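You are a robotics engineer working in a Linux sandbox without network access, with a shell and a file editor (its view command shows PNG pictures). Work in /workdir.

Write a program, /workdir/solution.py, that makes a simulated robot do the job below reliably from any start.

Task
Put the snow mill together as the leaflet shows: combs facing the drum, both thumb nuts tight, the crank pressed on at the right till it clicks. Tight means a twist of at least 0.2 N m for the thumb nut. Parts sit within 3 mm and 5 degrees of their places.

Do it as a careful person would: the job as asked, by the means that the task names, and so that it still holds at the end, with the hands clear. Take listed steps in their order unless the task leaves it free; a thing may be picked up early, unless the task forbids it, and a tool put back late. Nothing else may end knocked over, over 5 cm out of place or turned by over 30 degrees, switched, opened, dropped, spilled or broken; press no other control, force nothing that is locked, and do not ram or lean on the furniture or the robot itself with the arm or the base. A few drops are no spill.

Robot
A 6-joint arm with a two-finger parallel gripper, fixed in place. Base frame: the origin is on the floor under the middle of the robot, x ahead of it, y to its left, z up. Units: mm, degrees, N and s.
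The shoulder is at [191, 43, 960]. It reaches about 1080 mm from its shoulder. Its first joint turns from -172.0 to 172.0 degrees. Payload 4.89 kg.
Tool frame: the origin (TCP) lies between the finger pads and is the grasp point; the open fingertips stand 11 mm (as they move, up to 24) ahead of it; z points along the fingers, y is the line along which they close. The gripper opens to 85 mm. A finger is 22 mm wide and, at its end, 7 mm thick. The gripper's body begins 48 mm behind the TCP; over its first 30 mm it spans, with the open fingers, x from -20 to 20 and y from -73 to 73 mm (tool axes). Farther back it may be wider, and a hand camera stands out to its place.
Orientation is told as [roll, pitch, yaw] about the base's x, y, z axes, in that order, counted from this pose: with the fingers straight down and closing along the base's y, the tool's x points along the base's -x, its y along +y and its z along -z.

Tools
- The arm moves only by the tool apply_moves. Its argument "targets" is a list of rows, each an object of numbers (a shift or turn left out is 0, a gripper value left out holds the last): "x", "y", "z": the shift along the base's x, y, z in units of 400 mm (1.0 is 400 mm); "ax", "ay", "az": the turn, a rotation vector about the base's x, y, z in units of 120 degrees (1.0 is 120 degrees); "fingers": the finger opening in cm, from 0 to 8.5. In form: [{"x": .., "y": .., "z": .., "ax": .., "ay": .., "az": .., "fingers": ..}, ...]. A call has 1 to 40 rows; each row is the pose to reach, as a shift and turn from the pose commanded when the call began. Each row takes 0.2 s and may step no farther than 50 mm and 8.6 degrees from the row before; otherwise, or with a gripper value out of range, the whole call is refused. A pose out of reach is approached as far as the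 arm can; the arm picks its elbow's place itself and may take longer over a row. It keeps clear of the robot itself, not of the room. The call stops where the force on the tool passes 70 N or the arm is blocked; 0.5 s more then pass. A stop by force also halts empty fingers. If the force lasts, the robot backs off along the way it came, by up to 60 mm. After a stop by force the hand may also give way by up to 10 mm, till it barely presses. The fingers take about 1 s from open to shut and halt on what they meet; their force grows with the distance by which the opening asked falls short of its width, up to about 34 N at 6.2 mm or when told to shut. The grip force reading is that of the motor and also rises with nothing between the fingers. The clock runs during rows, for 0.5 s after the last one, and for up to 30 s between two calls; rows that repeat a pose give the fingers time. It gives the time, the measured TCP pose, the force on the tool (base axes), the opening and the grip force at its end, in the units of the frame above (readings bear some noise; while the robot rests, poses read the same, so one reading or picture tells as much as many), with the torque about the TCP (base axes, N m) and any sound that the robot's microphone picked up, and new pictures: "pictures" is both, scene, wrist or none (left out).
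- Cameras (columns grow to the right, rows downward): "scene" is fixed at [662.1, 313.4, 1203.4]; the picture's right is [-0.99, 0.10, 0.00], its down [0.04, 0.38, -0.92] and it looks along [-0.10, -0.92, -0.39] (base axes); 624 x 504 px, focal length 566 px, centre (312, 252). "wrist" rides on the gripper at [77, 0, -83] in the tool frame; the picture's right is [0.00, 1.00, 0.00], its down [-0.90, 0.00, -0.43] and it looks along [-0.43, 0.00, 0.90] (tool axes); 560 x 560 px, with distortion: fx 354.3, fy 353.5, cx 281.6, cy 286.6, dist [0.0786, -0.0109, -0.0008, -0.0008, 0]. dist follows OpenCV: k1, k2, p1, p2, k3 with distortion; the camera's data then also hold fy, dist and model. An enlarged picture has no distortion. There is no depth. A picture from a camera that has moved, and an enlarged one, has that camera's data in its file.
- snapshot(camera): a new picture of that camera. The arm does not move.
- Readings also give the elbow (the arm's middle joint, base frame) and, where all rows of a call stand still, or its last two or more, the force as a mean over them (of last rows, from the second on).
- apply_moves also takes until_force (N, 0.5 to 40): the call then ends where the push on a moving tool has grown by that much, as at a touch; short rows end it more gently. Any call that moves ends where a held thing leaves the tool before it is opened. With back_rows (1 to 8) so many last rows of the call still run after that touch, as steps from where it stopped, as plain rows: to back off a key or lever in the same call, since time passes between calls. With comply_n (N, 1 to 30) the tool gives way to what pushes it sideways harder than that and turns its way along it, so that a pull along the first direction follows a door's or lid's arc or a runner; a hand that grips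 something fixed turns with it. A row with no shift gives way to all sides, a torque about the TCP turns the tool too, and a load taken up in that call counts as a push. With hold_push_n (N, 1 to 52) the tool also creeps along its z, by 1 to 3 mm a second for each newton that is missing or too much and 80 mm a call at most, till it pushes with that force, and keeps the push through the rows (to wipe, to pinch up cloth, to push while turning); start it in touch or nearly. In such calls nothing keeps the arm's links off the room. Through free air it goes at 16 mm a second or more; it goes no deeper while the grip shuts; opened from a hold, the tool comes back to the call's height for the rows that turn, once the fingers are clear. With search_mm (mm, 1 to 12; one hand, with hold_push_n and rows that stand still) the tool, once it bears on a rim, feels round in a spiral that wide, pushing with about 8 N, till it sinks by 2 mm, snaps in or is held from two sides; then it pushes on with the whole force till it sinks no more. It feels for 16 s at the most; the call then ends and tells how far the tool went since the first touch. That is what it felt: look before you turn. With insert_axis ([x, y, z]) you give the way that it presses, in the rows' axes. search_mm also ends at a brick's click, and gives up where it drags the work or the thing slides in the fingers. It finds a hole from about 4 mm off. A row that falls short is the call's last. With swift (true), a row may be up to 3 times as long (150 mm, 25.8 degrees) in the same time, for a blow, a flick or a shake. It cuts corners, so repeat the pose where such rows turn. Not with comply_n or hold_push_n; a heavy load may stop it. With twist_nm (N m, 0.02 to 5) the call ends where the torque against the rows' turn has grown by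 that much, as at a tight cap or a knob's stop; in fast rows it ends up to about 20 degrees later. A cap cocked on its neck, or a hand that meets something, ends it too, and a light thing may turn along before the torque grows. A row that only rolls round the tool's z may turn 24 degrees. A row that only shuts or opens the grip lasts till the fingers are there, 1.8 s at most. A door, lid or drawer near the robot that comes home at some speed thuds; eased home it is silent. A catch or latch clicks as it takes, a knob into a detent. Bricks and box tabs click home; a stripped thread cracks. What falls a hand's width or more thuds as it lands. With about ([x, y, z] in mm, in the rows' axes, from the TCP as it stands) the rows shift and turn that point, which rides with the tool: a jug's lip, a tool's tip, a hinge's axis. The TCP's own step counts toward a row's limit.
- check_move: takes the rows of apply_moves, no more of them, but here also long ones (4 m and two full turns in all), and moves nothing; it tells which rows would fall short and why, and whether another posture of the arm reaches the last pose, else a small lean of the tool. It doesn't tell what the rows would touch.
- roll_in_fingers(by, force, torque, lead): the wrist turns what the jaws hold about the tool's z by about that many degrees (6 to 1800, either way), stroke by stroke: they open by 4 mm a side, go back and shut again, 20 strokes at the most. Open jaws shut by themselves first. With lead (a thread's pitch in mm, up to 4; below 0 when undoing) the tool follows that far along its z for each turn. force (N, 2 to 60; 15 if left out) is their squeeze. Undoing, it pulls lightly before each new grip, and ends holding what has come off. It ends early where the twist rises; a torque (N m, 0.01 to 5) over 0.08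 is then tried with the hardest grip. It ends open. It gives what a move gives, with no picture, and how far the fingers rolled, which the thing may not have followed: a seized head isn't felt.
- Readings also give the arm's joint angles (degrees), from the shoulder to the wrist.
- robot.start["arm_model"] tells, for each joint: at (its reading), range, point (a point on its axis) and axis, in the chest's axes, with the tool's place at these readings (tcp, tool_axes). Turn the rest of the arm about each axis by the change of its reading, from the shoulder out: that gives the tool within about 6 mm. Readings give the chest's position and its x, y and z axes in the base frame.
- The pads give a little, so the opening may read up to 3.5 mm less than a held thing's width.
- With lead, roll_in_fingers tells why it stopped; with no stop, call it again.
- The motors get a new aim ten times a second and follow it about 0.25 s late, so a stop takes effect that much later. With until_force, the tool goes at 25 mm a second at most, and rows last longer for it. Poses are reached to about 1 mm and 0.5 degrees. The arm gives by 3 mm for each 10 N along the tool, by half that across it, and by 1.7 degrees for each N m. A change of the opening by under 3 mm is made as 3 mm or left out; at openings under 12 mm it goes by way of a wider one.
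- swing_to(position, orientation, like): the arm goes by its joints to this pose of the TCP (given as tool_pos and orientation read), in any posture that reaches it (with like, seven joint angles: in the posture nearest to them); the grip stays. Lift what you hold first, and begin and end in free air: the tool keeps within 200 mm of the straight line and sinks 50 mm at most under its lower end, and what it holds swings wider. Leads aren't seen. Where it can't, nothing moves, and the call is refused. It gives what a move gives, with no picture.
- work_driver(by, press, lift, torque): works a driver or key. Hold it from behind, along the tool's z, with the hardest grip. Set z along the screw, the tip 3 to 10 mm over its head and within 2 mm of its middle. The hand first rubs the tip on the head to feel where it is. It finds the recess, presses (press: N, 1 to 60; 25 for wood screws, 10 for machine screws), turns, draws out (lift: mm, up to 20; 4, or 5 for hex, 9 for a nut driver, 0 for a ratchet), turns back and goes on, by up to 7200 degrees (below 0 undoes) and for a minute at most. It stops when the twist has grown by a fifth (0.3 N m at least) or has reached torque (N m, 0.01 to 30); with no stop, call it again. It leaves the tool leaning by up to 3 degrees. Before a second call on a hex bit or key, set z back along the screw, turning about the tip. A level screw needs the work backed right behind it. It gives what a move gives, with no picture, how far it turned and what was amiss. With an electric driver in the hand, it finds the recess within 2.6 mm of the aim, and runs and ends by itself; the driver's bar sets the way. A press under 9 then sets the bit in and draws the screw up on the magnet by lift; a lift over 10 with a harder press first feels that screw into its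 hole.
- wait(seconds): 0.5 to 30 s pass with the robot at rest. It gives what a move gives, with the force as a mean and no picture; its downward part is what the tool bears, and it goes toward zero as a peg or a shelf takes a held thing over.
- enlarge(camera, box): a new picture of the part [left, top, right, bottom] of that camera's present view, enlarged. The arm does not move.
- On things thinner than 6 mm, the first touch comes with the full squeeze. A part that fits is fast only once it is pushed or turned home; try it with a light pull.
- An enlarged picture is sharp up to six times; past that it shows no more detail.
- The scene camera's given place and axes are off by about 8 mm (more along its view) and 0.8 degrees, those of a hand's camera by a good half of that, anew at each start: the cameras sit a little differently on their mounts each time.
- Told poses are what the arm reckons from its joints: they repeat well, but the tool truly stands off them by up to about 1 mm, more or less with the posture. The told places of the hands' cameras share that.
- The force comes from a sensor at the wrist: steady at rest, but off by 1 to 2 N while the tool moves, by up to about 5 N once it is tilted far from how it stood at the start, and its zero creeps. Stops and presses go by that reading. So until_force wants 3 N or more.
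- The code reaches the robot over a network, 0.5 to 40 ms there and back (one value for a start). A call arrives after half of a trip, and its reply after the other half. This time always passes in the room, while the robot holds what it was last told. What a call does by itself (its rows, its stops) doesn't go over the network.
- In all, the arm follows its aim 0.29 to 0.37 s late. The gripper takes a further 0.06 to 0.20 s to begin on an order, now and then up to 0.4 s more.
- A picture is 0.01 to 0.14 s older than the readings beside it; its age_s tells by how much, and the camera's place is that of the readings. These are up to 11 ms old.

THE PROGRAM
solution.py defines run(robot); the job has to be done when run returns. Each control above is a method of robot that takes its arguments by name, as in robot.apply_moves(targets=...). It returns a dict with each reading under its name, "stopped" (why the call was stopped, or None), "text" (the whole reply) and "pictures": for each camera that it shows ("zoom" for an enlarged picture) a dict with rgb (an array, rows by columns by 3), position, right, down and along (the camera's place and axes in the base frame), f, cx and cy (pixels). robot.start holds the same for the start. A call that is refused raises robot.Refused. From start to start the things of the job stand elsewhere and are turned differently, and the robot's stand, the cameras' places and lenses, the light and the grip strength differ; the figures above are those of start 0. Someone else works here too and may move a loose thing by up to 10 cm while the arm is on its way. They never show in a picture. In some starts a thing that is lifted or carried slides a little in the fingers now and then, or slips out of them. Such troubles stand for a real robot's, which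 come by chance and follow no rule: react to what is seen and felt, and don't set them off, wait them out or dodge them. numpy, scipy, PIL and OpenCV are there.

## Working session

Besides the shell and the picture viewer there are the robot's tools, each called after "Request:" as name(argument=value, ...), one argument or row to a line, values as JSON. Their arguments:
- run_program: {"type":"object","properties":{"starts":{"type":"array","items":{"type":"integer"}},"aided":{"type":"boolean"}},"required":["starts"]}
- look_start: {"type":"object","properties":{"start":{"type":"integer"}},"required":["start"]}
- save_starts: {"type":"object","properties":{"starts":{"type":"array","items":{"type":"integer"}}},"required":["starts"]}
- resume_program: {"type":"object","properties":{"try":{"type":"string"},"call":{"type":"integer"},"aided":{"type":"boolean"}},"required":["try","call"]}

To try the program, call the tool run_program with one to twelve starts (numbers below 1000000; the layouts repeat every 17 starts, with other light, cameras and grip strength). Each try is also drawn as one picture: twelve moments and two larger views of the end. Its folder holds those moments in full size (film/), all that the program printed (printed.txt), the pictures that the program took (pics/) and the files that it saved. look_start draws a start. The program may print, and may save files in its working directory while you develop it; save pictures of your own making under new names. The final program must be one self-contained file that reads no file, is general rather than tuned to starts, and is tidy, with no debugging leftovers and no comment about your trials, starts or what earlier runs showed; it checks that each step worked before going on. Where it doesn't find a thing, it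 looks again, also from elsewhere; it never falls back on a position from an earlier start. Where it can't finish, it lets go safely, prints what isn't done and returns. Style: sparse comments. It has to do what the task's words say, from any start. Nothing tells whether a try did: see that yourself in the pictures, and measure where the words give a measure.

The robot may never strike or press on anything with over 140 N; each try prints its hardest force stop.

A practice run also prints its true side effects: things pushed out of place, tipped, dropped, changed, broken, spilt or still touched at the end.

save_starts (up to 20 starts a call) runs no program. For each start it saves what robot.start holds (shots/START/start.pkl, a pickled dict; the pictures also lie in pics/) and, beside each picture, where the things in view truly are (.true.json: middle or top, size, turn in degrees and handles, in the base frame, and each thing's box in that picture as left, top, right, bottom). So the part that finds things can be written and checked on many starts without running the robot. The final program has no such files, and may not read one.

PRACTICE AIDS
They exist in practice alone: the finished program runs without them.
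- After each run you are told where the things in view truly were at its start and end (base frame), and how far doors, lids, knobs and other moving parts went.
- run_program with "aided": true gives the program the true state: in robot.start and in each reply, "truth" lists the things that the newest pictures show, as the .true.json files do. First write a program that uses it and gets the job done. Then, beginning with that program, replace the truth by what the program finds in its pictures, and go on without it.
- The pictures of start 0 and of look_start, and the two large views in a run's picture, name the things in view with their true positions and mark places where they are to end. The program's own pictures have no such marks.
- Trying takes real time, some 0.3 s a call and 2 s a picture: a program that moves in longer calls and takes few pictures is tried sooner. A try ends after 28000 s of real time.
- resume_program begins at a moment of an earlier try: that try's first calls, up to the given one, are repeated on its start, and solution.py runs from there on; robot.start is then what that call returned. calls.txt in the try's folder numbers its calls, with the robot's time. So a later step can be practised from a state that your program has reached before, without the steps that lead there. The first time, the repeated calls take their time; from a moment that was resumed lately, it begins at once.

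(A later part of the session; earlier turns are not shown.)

```bash
cd /workdir && ls -la . src dev && cat build.sh && wc -l src/*.py && cat src/a_geom.py src/b_models.py
```

```text
.:
total 84
drwxr-xr-x  9 agent agent  4096 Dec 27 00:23 .
drwxr-xr-x 22 root  root   4096 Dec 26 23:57 ..
-rwxr-xr-x  1 agent agent   207 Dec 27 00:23 build.sh
drwxr-xr-x  2 agent agent  4096 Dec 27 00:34 dev
drwxr-xr-x  2 agent agent  4096 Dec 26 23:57 pics
drwxr-xr-x 22 agent agent  4096 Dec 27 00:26 runs
drwxr-xr-x 19 agent agent  4096 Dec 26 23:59 shots
-rw-r--r--  1 agent agent 41882 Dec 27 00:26 solution.py
drwxr-xr-x  2 agent agent  4096 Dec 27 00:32 src
drwxr-xr-x  3 agent agent  4096 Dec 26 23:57 start0
drwxr-xr-x  2 agent agent  4096 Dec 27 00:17 v

dev:
total 66328
drwxr-xr-x 2 agent agent     4096 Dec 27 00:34 .
drwxr-xr-x 9 agent agent     4096 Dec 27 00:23 ..
-rw-r--r-- 1 agent agent     3815 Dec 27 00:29 cal.pkl
-rw-r--r-- 1 agent agent      668 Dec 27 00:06 chk.py
-rw-r--r-- 1 agent agent     1520 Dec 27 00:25 common.py
-rw-r--r-- 1 agent agent     1549 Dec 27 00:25 hooks.py
-rw-r--r-- 1 agent agent     2232 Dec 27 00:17 lay.py
-rw-r--r-- 1 agent agent     1458 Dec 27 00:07 m1.py
-rw-r--r-- 1 agent agent     1260 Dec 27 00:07 m2.py
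-rw-r--r-- 1 agent agent      920 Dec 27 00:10 m3.py
-rw-r--r-- 1 agent agent     4112 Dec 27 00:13 m4.py
-rw-r--r-- 1 agent agent      678 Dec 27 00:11 m5.py
-rw-r--r-- 1 agent agent      875 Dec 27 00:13 m6.py
-rw-r--r-- 1 agent agent     5471 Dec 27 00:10 meas.py
-rw-r--r-- 1 agent agent     1219 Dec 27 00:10 mill.pkl
-rw-r--r-- 1 agent agent     2876 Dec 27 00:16 mills.pkl
-rw-r--r-- 1 agent agent     1168 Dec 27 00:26 p1.py
-rw-r--r-- 1 agent agent 45183461 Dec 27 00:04 s6.pkl
-rw-r--r-- 1 agent agent 22598981 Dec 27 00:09 s7.pkl
-rw-r--r-- 1 agent agent      781 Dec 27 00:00 sheet.py
-rw-r--r-- 1 agent agent      565 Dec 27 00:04 show.py
-rw-r--r-- 1 agent agent     1375 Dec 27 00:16 t1.py
-rw-r--r-- 1 agent agent     1239 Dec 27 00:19 t2.py
-rw-r--r-- 1 agent agent      730 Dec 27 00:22 t3.py
-rw-r--r-- 1 agent agent      642 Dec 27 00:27 t4.py
-rw-r--r-- 1 agent agent     2886 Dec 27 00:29 t5.py
-rw-r--r-- 1 agent agent      763 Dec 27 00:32 t6.py
-rw-r--r-- 1 agent agent     1078 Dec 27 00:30 t7.py
-rw-r--r-- 1 agent agent     1301 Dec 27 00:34 t8.py
-rw-r--r-- 1 agent agent      502 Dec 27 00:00 tile.py
-rw-r--r-- 1 agent agent      307 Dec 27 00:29 truth.py
-rw-r--r-- 1 agent agent     3043 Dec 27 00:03 xlib.py

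src:
total 72
drwxr-xr-x 2 agent agent  4096 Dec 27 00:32 .
drwxr-xr-x 9 agent agent  4096 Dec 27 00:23 ..
-rw-r--r-- 1 agent agent  6796 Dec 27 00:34 a_geom.py
-rw-r--r-- 1 agent agent  5182 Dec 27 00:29 b_models.py
-rw-r--r-- 1 agent agent 16491 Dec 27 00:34 c_vision.py
-rw-r--r-- 1 agent agent  7476 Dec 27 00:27 d_arm.py
-rw-r--r-- 1 agent agent  3191 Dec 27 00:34 d_kinds.py
-rw-r--r-- 1 agent agent 11183 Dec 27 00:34 e_bench.py
-rw-r--r-- 1 agent agent   218 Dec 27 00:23 z_run.py
#!/bin/bash
cd /workdir
cat src/[a-z]_*.py > /tmp/sol.py
if [ "$1" != final ]; then cat dev/hooks.py $1 >> /tmp/sol.py; fi
python -m py_compile /tmp/sol.py && cp /tmp/sol.py solution.py && wc -l solution.py
  173 src/a_geom.py
  113 src/b_models.py
  304 src/c_vision.py
  164 src/d_arm.py
   54 src/d_kinds.py
  210 src/e_bench.py
    8 src/z_run.py
 1026 total
"""Assembles the snow mill. Lengths are in mm, angles in degrees, poses are 4x4 matrices."""
import collections
import functools
import itertools

import cv2
import numpy as np
from scipy import ndimage, optimize
from scipy.spatial.transform import Rotation


# ---------------------------------------------------------------- geometry

def pose(x=0.0, y=0.0, z=0.0, yaw=0.0, pitch=0.0, roll=0.0):
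    T = np.eye(4)
    T[:3, :3] = Rotation.from_euler("xyz", [roll, pitch, yaw], degrees=True).as_matrix()
    T[:3, 3] = x, y, z
    return T


def twist(v):
    """Pose from a shift and a rotation vector."""
    T = np.eye(4)
    T[:3, :3] = cv2.Rodrigues(np.radians(np.asarray(v[3:6], float)))[0]
    T[:3, 3] = v[:3]
    return T


def untwist(T):
    return np.r_[T[:3, 3], Rotation.from_matrix(T[:3, :3]).as_rotvec(degrees=True)]


def inv(T):
    return np.linalg.inv(T)


def carry(T, points):
    return np.asarray(points, float) @ T[:3, :3].T + T[:3, 3]


def shifted(T, shift):
    T = T.copy()
    T[:3, 3] += shift
    return T


def unit(v):
    return v / np.maximum(np.linalg.norm(v, axis=-1, keepdims=True), 1e-9)


def cross(a, b):
    return np.array([a[1] * b[2] - a[2] * b[1], a[2] * b[0] - a[0] * b[2], a[0] * b[1] - a[1] * b[0]])


def wrap(angle):
    return (angle + 180.0) % 360.0 - 180.0


def heading(T):
    return np.degrees(np.arctan2(T[1, 0], T[0, 0]))


def gap(A, B):
    """Distance and angle between two poses."""
    v = untwist(inv(A) @ B)
    return np.linalg.norm(v[:3]), np.linalg.norm(v[3:])


class Prism:
    """A convex outline drawn out along an axis. A hollow one is edges only, a clear one hides nothing."""

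    def __init__(self, outline, low, high, axis=2, smooth=False, hollow=False, clear=False, weight=1.0):
        self.smooth, self.hollow, self.clear, self.weight = smooth, hollow, clear, weight
        o = np.array(outline, float)
        after = np.roll(o, -1, 0)
        if np.sum(o[:, 0] * after[:, 1] - o[:, 1] * after[:, 0]) < 0:
            o = o[::-1]
        axes = np.delete(np.eye(3), axis, 0)
        side = unit(np.roll(o, -1, 0) - o)
        low, high = sorted((low, high))
        self.up = np.eye(3)[axis]
        self.sides = np.c_[side[:, 1], -side[:, 0]] @ axes
        self.foot, self.top = o @ axes + self.up * low, o @ axes + self.up * high
        self.corners = np.vstack([self.foot, self.top])
        self.normals = np.vstack([self.sides, self.up, -self.up])
        self.offsets = np.r_[np.sum(self.sides * self.foot, 1), high, -low]

    def edges(self):
        """Each edge's ends, the normals of its faces, and whether it shows in outline only."""
        for k in range(len(self.foot)):
            yield self.top[k], self.top[(k + 1) % len(self.foot)], self.sides[k], self.up, False
            if not self.hollow:
                yield self.foot[k], self.foot[(k + 1) % len(self.foot)], self.sides[k], -self.up, False
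                yield self.foot[k], self.top[k], self.sides[k - 1], self.sides[k], self.smooth

    def distance(self, points):
        """A lower bound of each point's distance, negative inside."""
        return np.max(points @ self.normals.T - self.offsets, axis=1)


def box(x0, x1, y0, y1, z0, z1, **kind):
    return Prism([(x0, y0), (x1, y0), (x1, y1), (x0, y1)], z0, z1, **kind)


def rod(radius, low, high, at=(0, 0), axis=2, **kind):
    a = np.arange(24) * np.pi / 12
    return Prism(np.c_[np.cos(a), np.sin(a)] * radius * 1.005 + at, low, high, axis, smooth=True, **kind)


def bevelled(x0, x1, y0, y1, c):
    return [(x0 + c, y0), (x1 - c, y0), (x1, y0 + c), (x1, y1 - c),
            (x1 - c, y1), (x0 + c, y1), (x0, y1 - c), (x0, y0 + c)]


class Model:
    """A union of prisms, with points sampled along its edges."""

    def __init__(self, prisms, step=2.0):
        self.solids = [p for p in prisms if not p.hollow]
        self.corners = np.vstack([p.corners for p in prisms])
        self.low, self.high = self.corners.min(0), self.corners.max(0)
        self.middle = (self.low + self.high) / 2
        self.radius = np.linalg.norm(self.corners - self.middle, axis=1).max()
        rows = []
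        for prism in prisms:
            for a, b, n1, n2, soft in prism.edges():
                length = np.linalg.norm(b - a)
                count = max(1, int(length / step))
                at = (np.arange(count)[:, None] + 0.5) / count
                rest = np.r_[(b - a) / length, n1, n2, soft, prism.hollow, prism.weight * length / count]
                rows.append(np.c_[a + at * (b - a), np.tile(rest, (count, 1))])
        rows = np.vstack(rows)
        self.frame = np.vstack([rows[:, :3], self.corners, [s.corners.mean(0) for s in self.solids]])
        p, n1, n2 = rows[:, 0:3], rows[:, 6:9], rows[:, 9:12]
        filled = sum(self.distance(p + 0.2 * unit(d)) < 0 for d in (n1 - n2, n2 - n1, n1 + n2))
        rows = rows[((filled % 2 == 0) | (rows[:, 13] > 0)) & (rows[:, 14] > 0)]
        self.points, self.tangents, self.n1, self.n2 = (rows[:, k:k + 3] for k in (0, 3, 6, 9))
        self.soft, self.weights = rows[:, 12] > 0, rows[:, 14]

    def distance(self, points):
        return np.min([s.distance(points) for s in self.solids], axis=0)

    def nearness(self, points, limit):
        """How near the points come, told up to the limit."""
        points = points[np.all((points > self.low - limit) & (points < self.high + limit), axis=1)]
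        return min(limit, self.distance(points).min()) if len(points) else limit

    def hides(self, points, eye, slack=-0.12):
        """Which points are hidden from the eye, both in the model's frame."""
        hidden = np.zeros(len(points), bool)
        rays, reach = unit(eye - points), np.linalg.norm(eye - points, axis=1)
        for s in (s for s in self.solids if not s.clear):
            rate = rays @ s.normals.T
            t = (s.offsets + slack - points @ s.normals.T) / np.where(np.abs(rate) < 1e-9, 1e-9, rate)
            enter = np.where(rate <= -1e-9, t, 0).max(1)
            leave = np.where(rate > -1e-9, t, np.inf).min(1)
            hidden |= np.maximum(enter, 0) < np.minimum(leave, reach)
        return hidden

    def showing(self, eye):
        """Indices of the edge points that the eye sees."""
        rays = unit(eye - self.points)
        a, b = np.sum(rays * self.n1, 1), np.sum(rays * self.n2, 1)
        index = np.flatnonzero(np.where(self.soft, a * b <= 0, np.maximum(a, b) > 0))
        return index[~self.hides(self.points[index], eye)]


def clearance(a, A, b, B, limit):
    """The room between two placed models, told up to the limit."""
    if np.linalg.norm(carry(A, a.middle) - carry(B, b.middle)) > a.radius + b.radius + limit:
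        return limit
    T = inv(B) @ A
    return a.nearness(carry(inv(T), b.frame), b.nearness(carry(T, a.frame), limit))


# ---------------------------------------------------------------- the kit
# Each part is drawn as it sits in the mill: x to the right, y to the back, z up.

TABLE = 740.0
SIDES = (1, -1)
STUD = np.array([38.2, 78.4])


def mill_shape():
    parts = [box(-74, 74, -94, 63.8, 0, 5.8, weight=0.5), box(-46.7, 46.7, 44.7, 49.5, 5.8, 72, weight=0.5)]
    for s in SIDES:
        parts += [box(-40.2, 40.2, s * 34, s * 46, 70.7, 120), box(s * 40.2, s * 52.1, -46, 46, 70.7, 84),
                  box(s * 46.7, s * 53.7, -49.5, 49.5, 5.8, 72, weight=0.5),
                  box(s * 25.8, s * 50.7, s * 46, s * 90.5, 109.3, 120, weight=0.4),
                  rod(2.95, 120, 134.6, s * STUD), box(s * 41, s * 46, -62.1, 44.7, 60.7, 66.4, weight=0.5)]
        for t in SIDES:
            parts += [box(s * 40.2, s * 52.1, t * 12.7, t * 46, 84, 120),
                      box(s * 36.2, s * 40.2, t * 24.6, t * 28.4, 70.7, 116.9, weight=0.3)]
    return Model(parts, 2.5)


def block_shape(height, groove_up):
    """A bearing or a keeper: an H that straddles the wall, with a groove for the shaft."""
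    def level(outline):
        return [(y, z if groove_up else height - z) for y, z in outline]

    def wing(t, y):
        return [(t * 5.4, 0), (t * (y - 1), 0), (t * y, 1), (t * y, height - 1),
                (t * (y - 1), height), (t * 5.4, height)]

    floor = height - (5.25 if groove_up else 4.3)
    parts = [Prism(level([(-2.7, 0), (2.7, 0), (2.7, floor), (-2.7, floor)]), -9.6, 9.6, 0)]
    for t in SIDES:
        parts += [Prism(level([(t * 2.7, 0), (t * 5.4, 0), (t * 5.4, floor + 2.6), (t * 2.7, floor)]), -9.6, 9.6, 0),
                  Prism(wing(t, 12.1), -6.6, 6.6, 0)]
        parts += [Prism(wing(t, 16), s * 6.6, s * 9.6, 0) for s in SIDES]
    return Model(parts, 1.0)


def comb_shape():
    tooth = [(2, 0), (17, 0), (17, 19.9), (2, 35.9)]
    return Model([box(-39.5, 39.5, -2, 2, 0, 41), box(-12, 12, -2, 2, 41, 59.9)]
                 + [Prism(tooth, x - 2, x + 2, 0) for x in (-21, -7, 7, 21)], 1.5)


def hopper_shape():
    parts = []
    for s in SIDES:
        parts += [box(-39, 39, s * 36.3, s * 39, 3.4, 49.7), box(s * 36.3, s * 39, -36.3, 36.3, 3.4, 49.7),
                  box(s * 36.3, s * 56.2, -46, 46, 0, 3.4), box(-36.3, 36.3, s * 36.3, s * 46, 0, 3.4),
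                  box(s * 25.1, s * 51.2, s * 46, s * 91.3, 0, 3.4), rod(4, 0, 3.4, s * STUD, hollow=True)]
    return Model(parts, 2.5)


def drum_shape():
    return Model([rod(5, -59.4, 77.3, axis=0), rod(11, -35.5, 35.5, axis=0)]
                 + [rod(16.5, x - 2, x + 2, axis=0, weight=0.15) for x in (-28, -14, 0, 14, 28)], 1.5)


def rest_shape():
    parts = [box(-56, 56, -20, 20, 0, 5)]
    for s in SIDES:
        parts += [box(s * 41.3, s * 51.1, -6.2, 6.2, 5, 28)]
        parts += [box(s * 41.3, s * 51.1, t * 6.2, t * 18, 5, 35) for t in SIDES]
    return Model(parts)


MILL = mill_shape()
BEARING = block_shape(16.0, True)
KEEPER = block_shape(19.4, False)
COMB = comb_shape()
HOPPER = hopper_shape()
DRUM = drum_shape()
REST = rest_shape()
DRAWER = Model([Prism(bevelled(-44, 44, -44, 44, 4), 0, 51.6, smooth=True),
                Prism(bevelled(-41.2, 41.2, -41.2, 41.2, 3), 0, 51.6, hollow=True),
                box(-6, 6, -63.6, -44, 13.3, 44.8, weight=0.6)], 2.5)
SCREEN = Model([box(-44.4, 44.4, -44.4, 44.4, 0, 2.7), box(-19.9, 19.9, -54.5, -44.4, 0, 2.7),
                box(-5.6, 5.6, -68.5, -48.6, 0, 21.7, weight=0.5)], 2.5)
NUT = Model([rod(13.6, 5.8, 19), rod(8, 0, 5.8, weight=0), rod(3.3, 0, 19, hollow=True, weight=2)], 1.0)
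LID = Model([box(-41, 41, -41, 41, 8.4, 11), box(-35, 35, -35, 35, 0, 8.4, weight=0.3),
             rod(10.8, 11, 31.5, weight=0.5)], 2.5)
CRANK = Model([rod(11, 0, 23, axis=0), box(17.1, 22.1, 0, 71.8, -6.8, 6.8),
               rod(10.9, 29, 56.5, (64.3, 0), 0, weight=0.6), rod(7, 22.1, 59.5, (64.3, 0), 0, weight=0)], 1.5)
LEAFLET = Model([Prism([(0, 0), (164.5, 262.5), (165.5, 262), (1, -0.5)], -209.5, 209.5, 0)], 6.0)


def fingertip(width):
    """How far the fingertips stand ahead of the TCP at this opening."""
    return np.sqrt(57.15 ** 2 - (width / 2 - 5.25) ** 2) - 32.9


@functools.lru_cache(maxsize=None)
def gripper_shape(width):
    y, tip = width / 2, fingertip(width)
    elbow = (58 + 0.14 * width, -68 - 0.27 * width)
    pad = [(-11, tip - 37.5), (11, tip - 37.5), (11, tip - 2.7), (8.5, tip), (-8.5, tip), (-11, tip - 2.7)]
    parts = [box(-20, 20, -42, 42, -100, -48, weight=0), rod(39, -200, -100, weight=0),
             box(-58, -30, -15, 15, -126, -81, weight=0),
             Prism([(38, -135), (98, -116), (88, -82), (64, -93), (38, -118)], -15, 15, 1, weight=0, clear=True)]
    for s in SIDES:
        link = [(y - 1, tip - 37.5), (y + 16, tip - 36), (y + 33, tip - 46), (elbow[0] + 6, elbow[1]),
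                (elbow[0], elbow[1] - 8), (8, -80)]
        parts += [Prism(pad, s * y, s * (y + 6.6), 1),
                  box(-8, 8, s * (y + 6.6), s * (y + 13.5), tip - 38, tip - 6.5, weight=0),
                  Prism([(s * a, b) for a, b in link], -19.5, 19.5, 0, weight=0)]
    return Model(parts, 3.0)


def gripper(width):
    return gripper_shape(round(float(width) * 5) / 5)
```

```bash
cd /workdir && cat src/c_vision.py
```

```text
# ---------------------------------------------------------------- vision

class View:
    """An undistorted picture, with the camera's pose and, for the hand camera, the tool's."""

    def __init__(self, picture, camera, tool=None, width=None):
        self.rgb = np.ascontiguousarray(picture["rgb"])
        self.f, self.centre = picture["f"], np.array([picture["cx"], picture["cy"]]) - 0.5
        self.camera, self.tool, self.width = camera, tool, width
        self.size = np.array(self.rgb.shape[1::-1])
        self.image = cv2.GaussianBlur(self.rgb.astype(np.float32), (0, 0), 0.8)
        steps = np.linalg.norm(np.diff(self.image, axis=1), axis=2)
        self.grain = max(0.6, float(np.median(steps[steps > 0.05])))

    def project(self, local):
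        return local[..., :2] / np.maximum(local[..., 2:], 1.0) * self.f + self.centre

    def pixel(self, points):
        return self.project(carry(inv(self.camera), points))

    def inside(self, pixels, border=4):
        return np.all((pixels >= border) & (pixels < self.size - border - 1), axis=-1)

    def shows(self, model, T):
        return self.inside(self.pixel(carry(T, model.frame[::16]))).any()

    def hand(self):
        return [] if self.tool is None else [(gripper(self.width), self.tool)]

    def mask(self, things):
        """The pixels that these (model, pose) pairs cover."""
        mask = np.zeros(self.rgb.shape[:2], np.uint8)
        for model, T in things:
            for solid in model.solids:
                local = carry(inv(self.camera) @ T, solid.corners)
                if local[:, 2].min() > 8:
                    cv2.fillConvexPoly(mask, cv2.convexHull(np.int32(self.project(local).round())), 1)
        return mask

    @functools.lru_cache(maxsize=6)
    def field(self, blur):
        return direction_field(self.image, 2.5 * self.grain, blur)

    def nearest_edges(self, pixels, normals, radius):
        """For each pixel, the offset along its normal to the likeliest edge, and that edge's weight."""
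        stride = 0.5 if radius < 8 else 1.0
        offsets = np.arange(-radius - 2, radius + 2.01, stride)
        along = normals[:, ::-1] * [-1, 1]
        at = (pixels[:, None, None] + offsets[:, None, None] * normals[:, None, None]
              + np.arange(-2, 3)[:, None] * along[:, None, None]).reshape(len(pixels), -1, 2)
        strip = cv2.remap(self.image, at.astype(np.float32), None, cv2.INTER_LINEAR, borderMode=cv2.BORDER_REPLICATE)
        strip = strip.reshape(len(pixels), len(offsets), 5, 3).mean(2)
        slope = np.linalg.norm(strip[:, 2:] - strip[:, :-2], axis=2) / (2 * stride)
        left, mid, right, offsets = slope[:, :-2], slope[:, 1:-1], slope[:, 2:], offsets[2:-2]
        strength = mid / (mid + 5 * self.grain) * ((mid > left) & (mid >= right) & (mid > 1.6 * self.grain))
        best = np.arange(len(pixels)), np.argmax(strength * np.exp(-1.4 * (offsets / radius) ** 2), axis=1)
        bend = np.minimum(left[best] - 2 * mid[best] + right[best], -1e-6)
        return offsets[best[1]] + np.clip(0.5 * (left - right)[best] / bend, -1, 1) * stride, strength[best]


def direction_field(image, floor, blur):
    """Edge directions as doubled-angle vectors, near 1 long on any clear edge."""
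    gx, gy = (cv2.Sobel(image, cv2.CV_32F, k, 1 - k, scale=0.125) for k in (1, 0))
    xx, yy, xy = (cv2.transform(a * b, np.ones((1, 3))) for a, b in ((gx, gx), (gy, gy), (gx, gy)))
    return cv2.GaussianBlur(np.dstack([xx - yy, 2 * xy]) / (xx + yy + floor ** 2)[..., None], (0, 0), blur)


class Outline:
    """The edges of a model that a view should show, given the things that may hide them."""

    def __init__(self, view, model, T, others=(), hand=True, border=4):
        eye = view.camera[:3, 3]
        index = model.showing(carry(inv(T), eye))
        world = carry(T, model.points[index])
        keep = view.inside(view.pixel(world), border)
        keep &= np.abs(np.sum(unit(eye - world) * (model.tangents[index] @ T[:3, :3].T), 1)) < 0.97
        sight = unit(carry(T, model.middle) - eye)
        for other, O in list(others) + (view.hand() if hand else []):
            if np.linalg.norm(cross(carry(O, other.middle) - eye, sight)) < other.radius + model.radius:
                keep[keep] = ~other.hides(carry(inv(O), world[keep]), carry(inv(O), eye), slack=0.2)
        index = index[keep]
        self.view, self.points = view, model.points[index]
        self.tangents, self.weights = model.tangents[index], model.weights[index]
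        self.scale = view.f / np.linalg.norm(carry(T, model.middle) - eye)

    def project(self, local, pick=slice(None)):
        """Pixels and edge normals for one model-to-camera transform, or for a stack of them."""
        turn, shift = np.swapaxes(local[..., :3, :3], -1, -2), local[..., None, :3, 3]
        pixels = self.view.project(self.points[pick] @ turn + shift)
        ahead = self.view.project((self.points[pick] + 0.1 * self.tangents[pick]) @ turn + shift)
        return pixels, unit(ahead - pixels)[..., ::-1] * [-1, 1]

    def match(self, poses, blur):
        """Weighted sum of the edge evidence for each of a stack of poses."""
        pick = slice(None, None, 1 + len(self.points) // 160)
        pixels, n = self.project(inv(self.view.camera) @ poses, pick)
        col, row = np.moveaxis(np.clip(pixels.round().astype(int), 0, self.view.size - 1), -1, 0)
        field = self.view.field(max(0.7, round(blur * self.scale * 2) / 2))[row, col]
        evidence = field[..., 0] * (n[..., 0] ** 2 - n[..., 1] ** 2) + field[..., 1] * 2 * n[..., 0] * n[..., 1]
        return evidence * self.view.inside(pixels) @ self.weights[pick] * pick.step


def grid(*axes):
    """Twists on a grid; each axis is (index, reach, step)."""
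    twists = np.zeros((1, 6))
    for index, reach, step in axes:
        values = np.arange(-round(reach / step), round(reach / step) + 1) * step
        twists = (twists[:, None] + values[:, None] * np.eye(6)[index]).reshape(-1, 6)
    stack = np.tile(np.eye(4), (len(twists), 1, 1))
    stack[:, :3, :3] = Rotation.from_rotvec(twists[:, 3:], degrees=True).as_matrix()
    stack[:, :3, 3] = twists[:, :3]
    return stack


def best_match(views, model, T, poses, others=(), blur=0.5):
    """The pose near T that the pictures bear out best, and its score."""
    outlines = [o for o in (Outline(v, model, T, others) for v in views if v.shows(model, T)) if len(o.points)]
    if not outlines:
        return T, 0.0
    seen = max(sum(o.weights.sum() for o in outlines), 0.12 * model.weights.sum())
    scores = sum(o.match(poses, blur) for o in outlines) / seen
    return poses[np.argmax(scores)], float(scores.max())


def adjust(outlines, place, sigma, reaches):
    """Robust least squares on edge distances. place(x) gives each outline's model-to-camera transform."""
    sigma = np.maximum(np.array(sigma, float), 1e-4)
    x, support = np.zeros(len(sigma)), 0.0
    live = [k for k, o in enumerate(outlines) if len(o.points)]
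    for reach in reaches if live else ():
        now, nudged = place(x), [place(x + 0.01 * e) for e in np.eye(len(x))]
        rows = []
        for k in live:
            o = outlines[k]
            pixels, normals = o.project(now[k])
            radius = int(reach * o.scale + 2)
            miss, strength = o.view.nearest_edges(pixels, normals, radius)
            moved = o.project(np.array([n[k] for n in nudged]))[0]
            slopes = np.sum((moved - pixels) * normals, 2).T / 0.01
            noise = np.full(len(miss), 0.5 + 0.08 * o.scale)
            rows.append(np.c_[miss, strength, o.weights, noise, np.full(len(miss), radius), slopes])
        rows = np.vstack(rows)
        (miss, strength, length, noise, radius), J = rows[:, :5].T, rows[:, 5:]
        step = np.zeros(len(x))
        for k in range(7):
            error = miss - J @ step
            w = strength * length / 6 / noise ** 2 / (1 + (error / np.maximum(noise, radius / (1.5 + k))) ** 2) ** 2
            step = np.linalg.solve(J.T @ (J * w[:, None]) + np.diag(sigma ** -2), J.T @ (w * miss) - x / sigma ** 2)
        x = x + step
        support = np.sum(length * ((np.abs(miss - J @ step) < 1.5 * noise) & (strength > 0))) / length.sum()
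    return x, float(support)


def refine(views, model, T, sigma, others=(), reaches=(1.5, 0.8, 0.4, 0.2), axes=None):
    """Fits a model's pose. sigma gives its freedom along and about the axes (default: level, at its middle)."""
    if axes is None:
        axes = pose(*carry(T, model.middle))
    rest, views = inv(axes) @ T, [v for v in views if v.shows(model, T)]
    outlines = [Outline(v, model, T, others) for v in views]
    eyes = [inv(v.camera) @ axes for v in views]
    x, support = adjust(outlines, lambda x: [e @ twist(x) @ rest for e in eyes], sigma, reaches)
    return axes @ twist(x) @ rest, support


class TableMap:
    """Pictures laid onto level planes over a patch of the table, for finding shapes at any place and turn."""

    STEP, BINS, MARGIN = 2.0, 12, 60

    def __init__(self, views, origin, xs, ys, others=()):
        self.views, self.origin, self.corner = views, origin, np.array([xs[0], ys[0]])
        self.fine = np.stack(np.meshgrid(np.arange(*xs, self.STEP / 2), np.arange(*ys, self.STEP / 2)), -1)
        self.clear = [1 - cv2.dilate(v.mask(list(others) + v.hand()), np.ones((7, 7))) for v in views]
        self.levels = {}

    def laid(self, height):
        """Each picture on the plane at this height, with a mask of where it shows that plane."""
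        for view, clear in zip(self.views, self.clear):
            A = inv(view.camera) @ self.origin @ pose(*self.corner, height)
            K = np.array([[view.f, 0, view.centre[0]], [0, view.f, view.centre[1]], [0, 0, 1]])
            H = K @ np.c_[A[:3, :2] * self.STEP / 2, A[:3, 3]]
            size, flags = self.fine.shape[1::-1], cv2.WARP_INVERSE_MAP | cv2.INTER_LINEAR
            seen = cv2.erode(cv2.warpPerspective(clear, H, size, flags=flags), np.ones((5, 5)))
            yield view, cv2.warpPerspective(view.image, H, size, flags=flags), seen.astype(np.float32)

    def level(self, height):
        if height not in self.levels:
            total, count = 0.0, 0.35
            for view, image, seen in self.laid(height):
                total = total + direction_field(image, 3.5 * view.grain, 0.8)[::2, ::2] * seen[::2, ::2, None]
                count = count + seen[::2, ::2]
            field = np.pad(total / count[..., None], ((self.MARGIN,) * 2,) * 2 + ((0, 0),))
            angles = np.arange(self.BINS) * 2 * np.pi / self.BINS
            self.levels[height] = [np.int8(field @ np.float32([np.cos(a), np.sin(a)]) * 100) for a in angles]
        return self.levels[height]

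    def find(self, model, lying, period, count):
        """The likeliest poses of a model that lies as given and looks the same after each period of turn."""
        index = model.showing(carry(inv(lying), [0.3, 0.2, 3000]))
        points, along = carry(lying, model.points[index]), model.tangents[index] @ lying[:3, :3].T
        share = np.cumsum(model.weights[index] * (np.hypot(*along[:, :2].T) > 0.6))
        pick = np.searchsorted(share, (np.arange(90) + 0.5) / 90 * share[-1])
        points, along = points[pick], along[pick]
        centre = carry(lying, model.middle) * [1, 1, 0]
        planes = [self.level(int(round(z / 4)) * 4) for z in points[:, 2]]
        rows, cols = np.array(planes[0][0].shape) - 2 * self.MARGIN
        yaws = np.linspace(0, period, int(np.ceil(period / np.clip(170 / model.radius, 2.5, 8))), endpoint=False)
        peaks = []
        for sector in np.array_split(yaws, max(1, period // 90)):
            best, turn = np.full((rows, cols), -30000, np.int16), np.zeros((rows, cols), np.float32)
            for yaw in sector:
                cells = np.int32(np.round(carry(pose(yaw=yaw), points - centre)[:, :2] / self.STEP)) + self.MARGIN
                bins = np.round((np.degrees(np.arctan2(along[:, 1], along[:, 0])) + yaw + 90) / 180 * self.BINS)
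                score = np.zeros((rows, cols), np.int16)
                for plane, (c, r), b in zip(planes, cells, np.int32(bins) % self.BINS):
                    score += plane[b][r:r + rows, c:c + cols]
                turn[score > best] = yaw
                best = np.maximum(best, score)
            r, c = np.nonzero((best == ndimage.maximum_filter(best, 7)) & (best > 700))
            peaks += zip(best[r, c], self.corner[0] + self.STEP * c, self.corner[1] + self.STEP * r, turn[r, c])
        return [self.origin @ pose(x, y, 0, yaw) @ pose(*-centre) @ lying
                for _, x, y, yaw in sorted(peaks, reverse=True)[:count]]


def teal(rgb):
    hue, saturation, value = np.moveaxis(cv2.cvtColor(cv2.GaussianBlur(rgb, (0, 0), 1), cv2.COLOR_RGB2HSV), -1, 0)
    return (hue > 76) & (hue < 100) & (saturation > 75) & (value > 14)


def colours(views, model, T, others=()):
    """A placed model's pixels, and how bright each is beside what lies around the model."""
    pixels, shades = [np.zeros((0, 3))], [np.zeros(0)]
    for view in views:
        own, hidden = view.mask([(model, T)]), view.mask(view.hand())
        ring = cv2.dilate(own, np.ones((31, 31))) > (own | hidden)
        for other, O in others:
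            if np.linalg.norm(carry(O, other.middle) - view.camera[:3, 3]) < np.linalg.norm((T - view.camera)[:3, 3]):
                hidden |= view.mask([(other, O)])
        if ring.any():
            pixels.append(view.image[own > hidden])
            shades.append(pixels[-1].sum(1) / (np.percentile(view.image[ring].sum(1), 70) + 1))
    return np.vstack(pixels), np.concatenate(shades)


def brassy(pixels, _):
    _, green, blue = pixels[pixels.min(1) < 235].T
    return np.sum((green - blue) / (green + blue + 20) > 0.19) / (len(green) + 1)


def dark(pixels, shades):
    return np.sum(shades < 0.62) / (len(shades) + 1) - brassy(pixels, shades)


def around(model, T, poses):
    """T moved by each of these level motions about the model's middle."""
    middle = pose(*carry(T, model.middle))
    return middle @ poses @ inv(middle) @ T


def sighting(view, model, T):
    """Where a model stands by this one picture, however the camera may be off."""
    axes = shifted(view.camera, carry(T, model.middle) - view.camera[:3, 3])
    for search, blur in ((grid((0, 16, 2), (1, 16, 2), (2, 16, 4)), 1.5),
                         (grid((0, 2, 1), (1, 2, 1), (2, 4, 2), (5, 2, 1)), 0.6)):
        T = best_match([view], model, T, axes @ search @ inv(axes) @ T, blur=blur)[0]
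    return refine([view], model, T, [2, 2, 3, 0.8, 0.8, 0.8], reaches=(2, 1.5, 1, 0.6, 0.3), axes=axes)


def calibration(views, pads, mill, mount):
    """The mill's pose and the hand camera's mount that suit pictures of the mill and of the finger pads."""
    def remount(mount):
        for view in views + pads:
            view.camera = view.tool @ mount

    def misfit(x):
        goal = carry(mill @ twist(x[6:]), marks)
        misses = [(carry(tool @ mount @ twist(x[:6]) @ T, marks) - goal) * support ** 2 for tool, T, support in seen]
        return np.r_[np.ravel(misses), x / [4, 4, 4, 0.8, 0.8, 0.8, 8, 8, 10, 0.12, 0.12, 1.5]]

    def place(x):
        eye, moved = inv(mount @ twist(x[:6])), mill @ twist(x[6:12])
        return ([eye @ inv(view.tool) @ shifted(moved, play) for view, play in zip(views, x[13:].reshape(-1, 3))]
                + [eye @ np.diag([1, 1 + x[12] / 100, 1, 1])] * len(pads))

    def pad_outlines():
        return [Outline(view, gripper(view.width), view.tool, hand=False) for view in pads]

    marks = MILL.corners[::25]
    seen = [(view.tool, inv(view.camera) @ T, support) for view in views for T, support in [sighting(view, MILL, mill)]]
    x = optimize.least_squares(misfit, np.zeros(12), loss="soft_l1").x
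    mount, mill = mount @ twist(x[:6]), mill @ twist(x[6:])
    remount(mount)
    # Turning about the vertical leaves the camera's height open: the pads settle it.
    lifts = grid((2, 16, 0.5))
    lift = lifts[np.argmax(sum(o.match(o.view.tool @ lifts, 0.4) for o in pad_outlines()))]
    mount, mill = inv(lift) @ mount, lift @ mill
    for reaches in ((1.5, 1, 0.7), (0.7, 0.4, 0.2)):
        remount(mount)
        sigma = [2, 2, 2, 0.5, 0.5, 0.5, 2, 2, 2, 0.1, 0.1, 0.5, 0.5] + [0.2] * 3 * len(views)
        x, support = adjust([Outline(view, MILL, mill) for view in views] + pad_outlines(), place, sigma, reaches)
        mount, mill = mount @ twist(x[:6]), mill @ twist(x[6:12])
    return mill, mount, support
```

```bash
cd /workdir && cat src/d_arm.py src/d_kinds.py
```

```text
# ---------------------------------------------------------------- the arm

DOWN = pose(pitch=180)
MOUNT = pose(77, 0, -83, pitch=-25.5) @ pose(yaw=90)
OPEN = 85.0
MAST_SWING = -106.3  # past this angle of the first joint the forearm meets the robot's own mast

# spare: how far the arm is from full stretch, from full fold and from the mast
Posture = collections.namedtuple("Posture", "swing roll spare spine")


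class Failed(Exception):
    """A step did not work out."""


class Kinematics:
    """Closed-form reach of the arm with its elbow up and its wrist down."""

    def __init__(self, start):
        model = start["arm_model"]
        live = [k for k, (low, high) in enumerate(model["range"]) if high > low]
        points, axes = (np.array(model[key])[live] for key in ("point", "axis"))
        self.foot = points[0] + start["chest position"]
        self.offsets = (points - points[0]) @ axes[1]
        flat = points - self.offsets[:, None] * axes[1]
        self.upper, self.fore = np.linalg.norm(np.diff(flat[1:4], axis=0), axis=1)
        self.wrist = (points[4] - points[5]) @ axes[4]
        self.hand = (model["tcp"] - points[4]) @ axes[5]

    def solve(self, T):
        x, z = T[:3, 0], T[:3, 2]
        knuckle = T[:3, 3] - self.hand * z
        w = knuckle - self.foot
        swing = np.arctan2(w[1], w[0]) - np.arcsin(min(1.0, self.offsets[4] / np.hypot(w[0], w[1])))
        across = np.array([-np.sin(swing), np.cos(swing), 0])
        inward = unit(cross(across, z))
        wrist = knuckle + self.wrist * inward
        span = wrist - self.foot - self.offsets[4] * across
        length = np.linalg.norm(span)
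        along = min(self.upper, (length ** 2 + self.upper ** 2 - self.fore ** 2) / (2 * length))
        elbow = (along * span + np.sqrt(self.upper ** 2 - along ** 2) * cross(span, across)) / length
        spine = [self.foot + elbow, self.foot + span, self.foot + span - 25 * across, wrist,
                 wrist + 25 * inward, knuckle, knuckle - 25 * z, knuckle + 100 * z]
        mast = np.radians(MAST_SWING - 0.018 * max(0.0, length - 380))
        spare = np.array([self.upper + self.fore - length, length - 175, (swing - mast) * np.hypot(w[0], w[1])])
        roll = np.degrees(np.arctan2(cross(inward, x) @ z, inward @ x))
        return Posture(np.degrees(swing), roll, spare, spine)

    def links(self, T):
        """Points along the middle of the forearm and the wrist."""
        spine = np.array(self.solve(T).spine)
        return np.linspace(spine[:-1], spine[1:], 9).reshape(-1, 3)

    def reaches(self, T, spare=2.0):
        posture = self.solve(T)
        return abs(posture.roll) < 170 and posture.spare.min() > spare

    def nearest(self, T):
        """The pose, shifted sideways as far as the arm needs to reach it."""
        for _ in range(8):
            far, near, mast = np.maximum(2.5 - self.solve(T).spare, 0)
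            if max(far, near, mast) < 1:
                break
            out = unit((T[:3, 3] - self.foot) * [1, 1, 0])
            T = shifted(T, (near - far) * out + mast * cross([0, 0, 1], out))
        return T

    def split(self, T):
        """A pose as position, lean and heading, which blend without passing the wrist's stop."""
        axis = cross(T[:3, 2], [0, 0, 1])
        lean = unit(axis) * np.degrees(np.arctan2(np.linalg.norm(axis), -T[2, 2]))
        posture = self.solve(T)
        counted = posture.swing - posture.roll
        return np.r_[T[:3, 3], lean, counted + wrap(heading(twist(np.r_[0, 0, 0, -lean]) @ T @ DOWN) - counted)]

    def line(self, A, B, step=40.0, turn=7.0):
        """Poses after A on the way to B."""
        a, b = self.split(A), self.split(B)
        count = max(1, int(np.ceil(max(np.linalg.norm((b - a)[:3]) / step, np.linalg.norm((b - a)[3:]) / turn))))
        return [twist(v[:6]) @ pose(yaw=v[6]) @ DOWN for v in np.linspace(a, b, count + 1)[1:]]


class Arm:
    """The robot's controls in terms of poses."""

    def __init__(self, robot):
        self.robot, self.kin, self.mount = robot, Kinematics(robot.start), MOUNT
        self.note(robot.start)

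    def note(self, reply):
        roll, pitch, yaw = reply["orientation"]
        self.tool = pose(*reply["tool_pos"], yaw, pitch, roll) @ DOWN
        self.reply, self.width, self.force = reply, reply["width"], np.array(reply["force"])
        return reply

    def rows(self, poses):
        steps = [np.r_[(T[:3, 3] - self.tool[:3, 3]) / 400, untwist(T @ inv(self.tool))[3:] / 120] for T in poses]
        return [dict(zip(("x", "y", "z", "ax", "ay", "az"), map(float, step))) for step in steps]

    def can_pass(self, poses):
        """Asks the robot whether it can go through these poses, in turn."""
        path, last = [], self.tool
        for T in poses:
            path += self.kin.line(last, T, 400, 80)
            last = T
        try:
            return not self.robot.check_move(targets=self.rows(path)).get("would fall short")
        except self.robot.Refused:
            return False

    def follow(self, poses, step=40.0, **options):
        """Moves through the poses. Tells whether it went all the way."""
        path, last = [], self.tool
        for T in poses:
            path += self.kin.line(last, T, step, min(7.0, step))
            last = T
        while path:
            now, path = path[:40], path[40:]
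            if self.note(self.robot.apply_moves(targets=self.rows(now), **options))["stopped"]:
                return False
            if gap(self.tool, now[-1])[0] > 8:
                return False
            if path:
                path[:1] = self.kin.line(self.tool, path[0], 45, 7.5)
        return True

    def go(self, *poses, step=40.0):
        if not self.follow(poses, step):
            raise Failed("the arm stopped short: " + str(self.reply["stopped"] or "out of reach"))

    def feel(self, T, force=6.0, step=1.5):
        """Moves till something pushes back. Tells whether it arrived."""
        return self.follow([T], step, until_force=force)

    def settle(self, T, within=0.25):
        """Works off the play of the joints."""
        for _ in range(4):
            distance, angle = gap(self.tool, T)
            if distance < within and angle < within:
                return
            self.go(T)

    def grip(self, width):
        self.note(self.robot.apply_moves(targets=[{"fingers": float(np.clip(width, 0, OPEN)) / 10}] * 2))

    def rest(self, seconds=0.5):
        self.force = np.array(self.note(self.robot.wait(seconds=seconds))["mean force"])

    def picture(self, points=None):
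        """An enlarged picture of these points, or of all that the hand camera sees."""
        optics = self.robot.start["pictures"]["wrist"]
        size = np.array(optics["rgb"].shape[1::-1])
        corner, side = np.zeros(2), size.min()
        if points is not None:
            local = carry(inv(self.tool @ self.mount), points)
            pixels = local[:, :2] / np.maximum(local[:, 2:], 20) * optics["f"] + [optics["cx"], optics["cy"]]
            low, high = np.clip(pixels.min(0), 0, size), np.clip(pixels.max(0), 0, size)
            side = np.clip((high - low).max() * 1.08 + 12, size.min() / 6, size.min())
            corner = np.clip((low + high - side) / 2, 0, size - side)
        box = [int(v) for v in (*corner, *(corner + side))]
        picture = self.robot.enlarge(camera="wrist", box=box)["pictures"]["zoom"]
        return View(picture, self.tool @ self.mount, self.tool, self.width)


# ---------------------------------------------------------------- parts and grasps

# hold: the part's pose in the tool frame
Grasp = collections.namedtuple("Grasp", "hold width cost")


def turns(step, axis="yaw"):
    return [pose(**{axis: angle}) for angle in range(0, 360, step)]


def pinch(at, width, depths, yaw=0.0, leans=(0, 12, 24, 36), cost=0.0):
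    """Grasps from above that close along y turned by yaw, the fingertips so deep past the given point."""
    return [Grasp(inv(pose(*at, yaw + flip) @ pose(pitch=lean) @ DOWN @ pose(z=depth - fingertip(width))), width,
                  cost + abs(lean) / 6 + 1.5 * rank)
            for rank, depth in enumerate(depths) for flip in (0, 180) for lean in {*leans, *(-a for a in leans)}]


class Kind:
    """A sort of part. Twins are the turns that leave it the same, mimics those that nearly do."""

    def __init__(self, name, model, count, grasps=(), twins=(np.eye(4),), mimics=(np.eye(4),), period=360,
                 lying=np.eye(4), mark=None, colour=None, sure=0.4):
        self.name, self.model, self.count, self.twins, self.mimics = name, model, count, twins, mimics
        self.period, self.lying, self.mark, self.colour, self.sure = period, lying, mark or model, colour, sure
        self.grasps = sorted(grasps, key=lambda g: g.cost)


class Part:
    def __init__(self, kind, T):
        self.kind, self.pose, self.seated = kind, T, False


HOPPERS = Kind("hopper", HOPPER, 1, pinch((0, 0, 40), 78, [8], 90) + pinch((0, 0, 40), 78, [8], cost=1),
               turns(180), period=180, sure=0.5)
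LIDS = Kind("lid", LID, 1, [g for yaw in range(0, 90, 15) for g in pinch((0, 0, 22), 21.6, [6], yaw)],
            turns(90), period=90, mark=Model(LID.solids[2:]), colour=dark, sure=0.66)
DRAWERS = Kind("drawer", DRAWER, 1, pinch((0, -56.5, 33), 12, [12, 6], 90), mimics=turns(90),
               mark=Model(DRAWER.solids[1:]), sure=0.55)
SCREENS = Kind("screen", SCREEN, 1, pinch((0, -58.5, 13), 11.2, [8, 5], 90), mimics=turns(90),
               mark=Model(SCREEN.solids[2:]), colour=dark, sure=0.58)
RESTS = Kind("drum rest", REST, 1, twins=turns(180), period=180, sure=0.42)
DRUMS = Kind("drum", DRUM, 1, pinch((0, 0, 0), 71, [-5.7], 90, [0]), turns(12, "roll"), turns(180),
             lying=pose(z=17), mark=Model([rod(5, 59, 77, axis=0)]), colour=brassy, sure=0.33)
CRANKS = Kind("crank", CRANK, 1, pinch((5.2, 0, 0), 22, [7], 0, [0]), lying=pose(0, 0, 10.6, 0, -2.35, -1.1),
              mark=Model(CRANK.solids[2:3]), colour=dark, sure=0.46)
COMBS = Kind("comb", COMB, 2, pinch((0, 0, 55), 4, [4, 1], 0, (0, 10, 20)), mimics=turns(180), sure=0.4)
NUTS = Kind("thumb nut", NUT, 2, pinch((0, 0, 15), 27.2, [4]), turns(15), period=8, colour=brassy, sure=0.6)
BEARINGS = Kind("bearing", BEARING, 2, pinch((0, 0, 9), 19.2, [4, 1], 90) + pinch((0, 0, 9), 32, [4, 1], cost=5),
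                turns(180), period=180, colour=brassy, sure=0.42)
KEEPERS = Kind("keeper", KEEPER, 2, pinch((0, 0, 15), 19.2, [2, 0], 90) + pinch((0, 0, 15), 32, [4], cost=5),
               turns(180), period=180, colour=dark, sure=0.38)
KINDS = HOPPERS, LIDS, DRAWERS, SCREENS, RESTS, DRUMS, CRANKS, COMBS, NUTS, BEARINGS, KEEPERS
```

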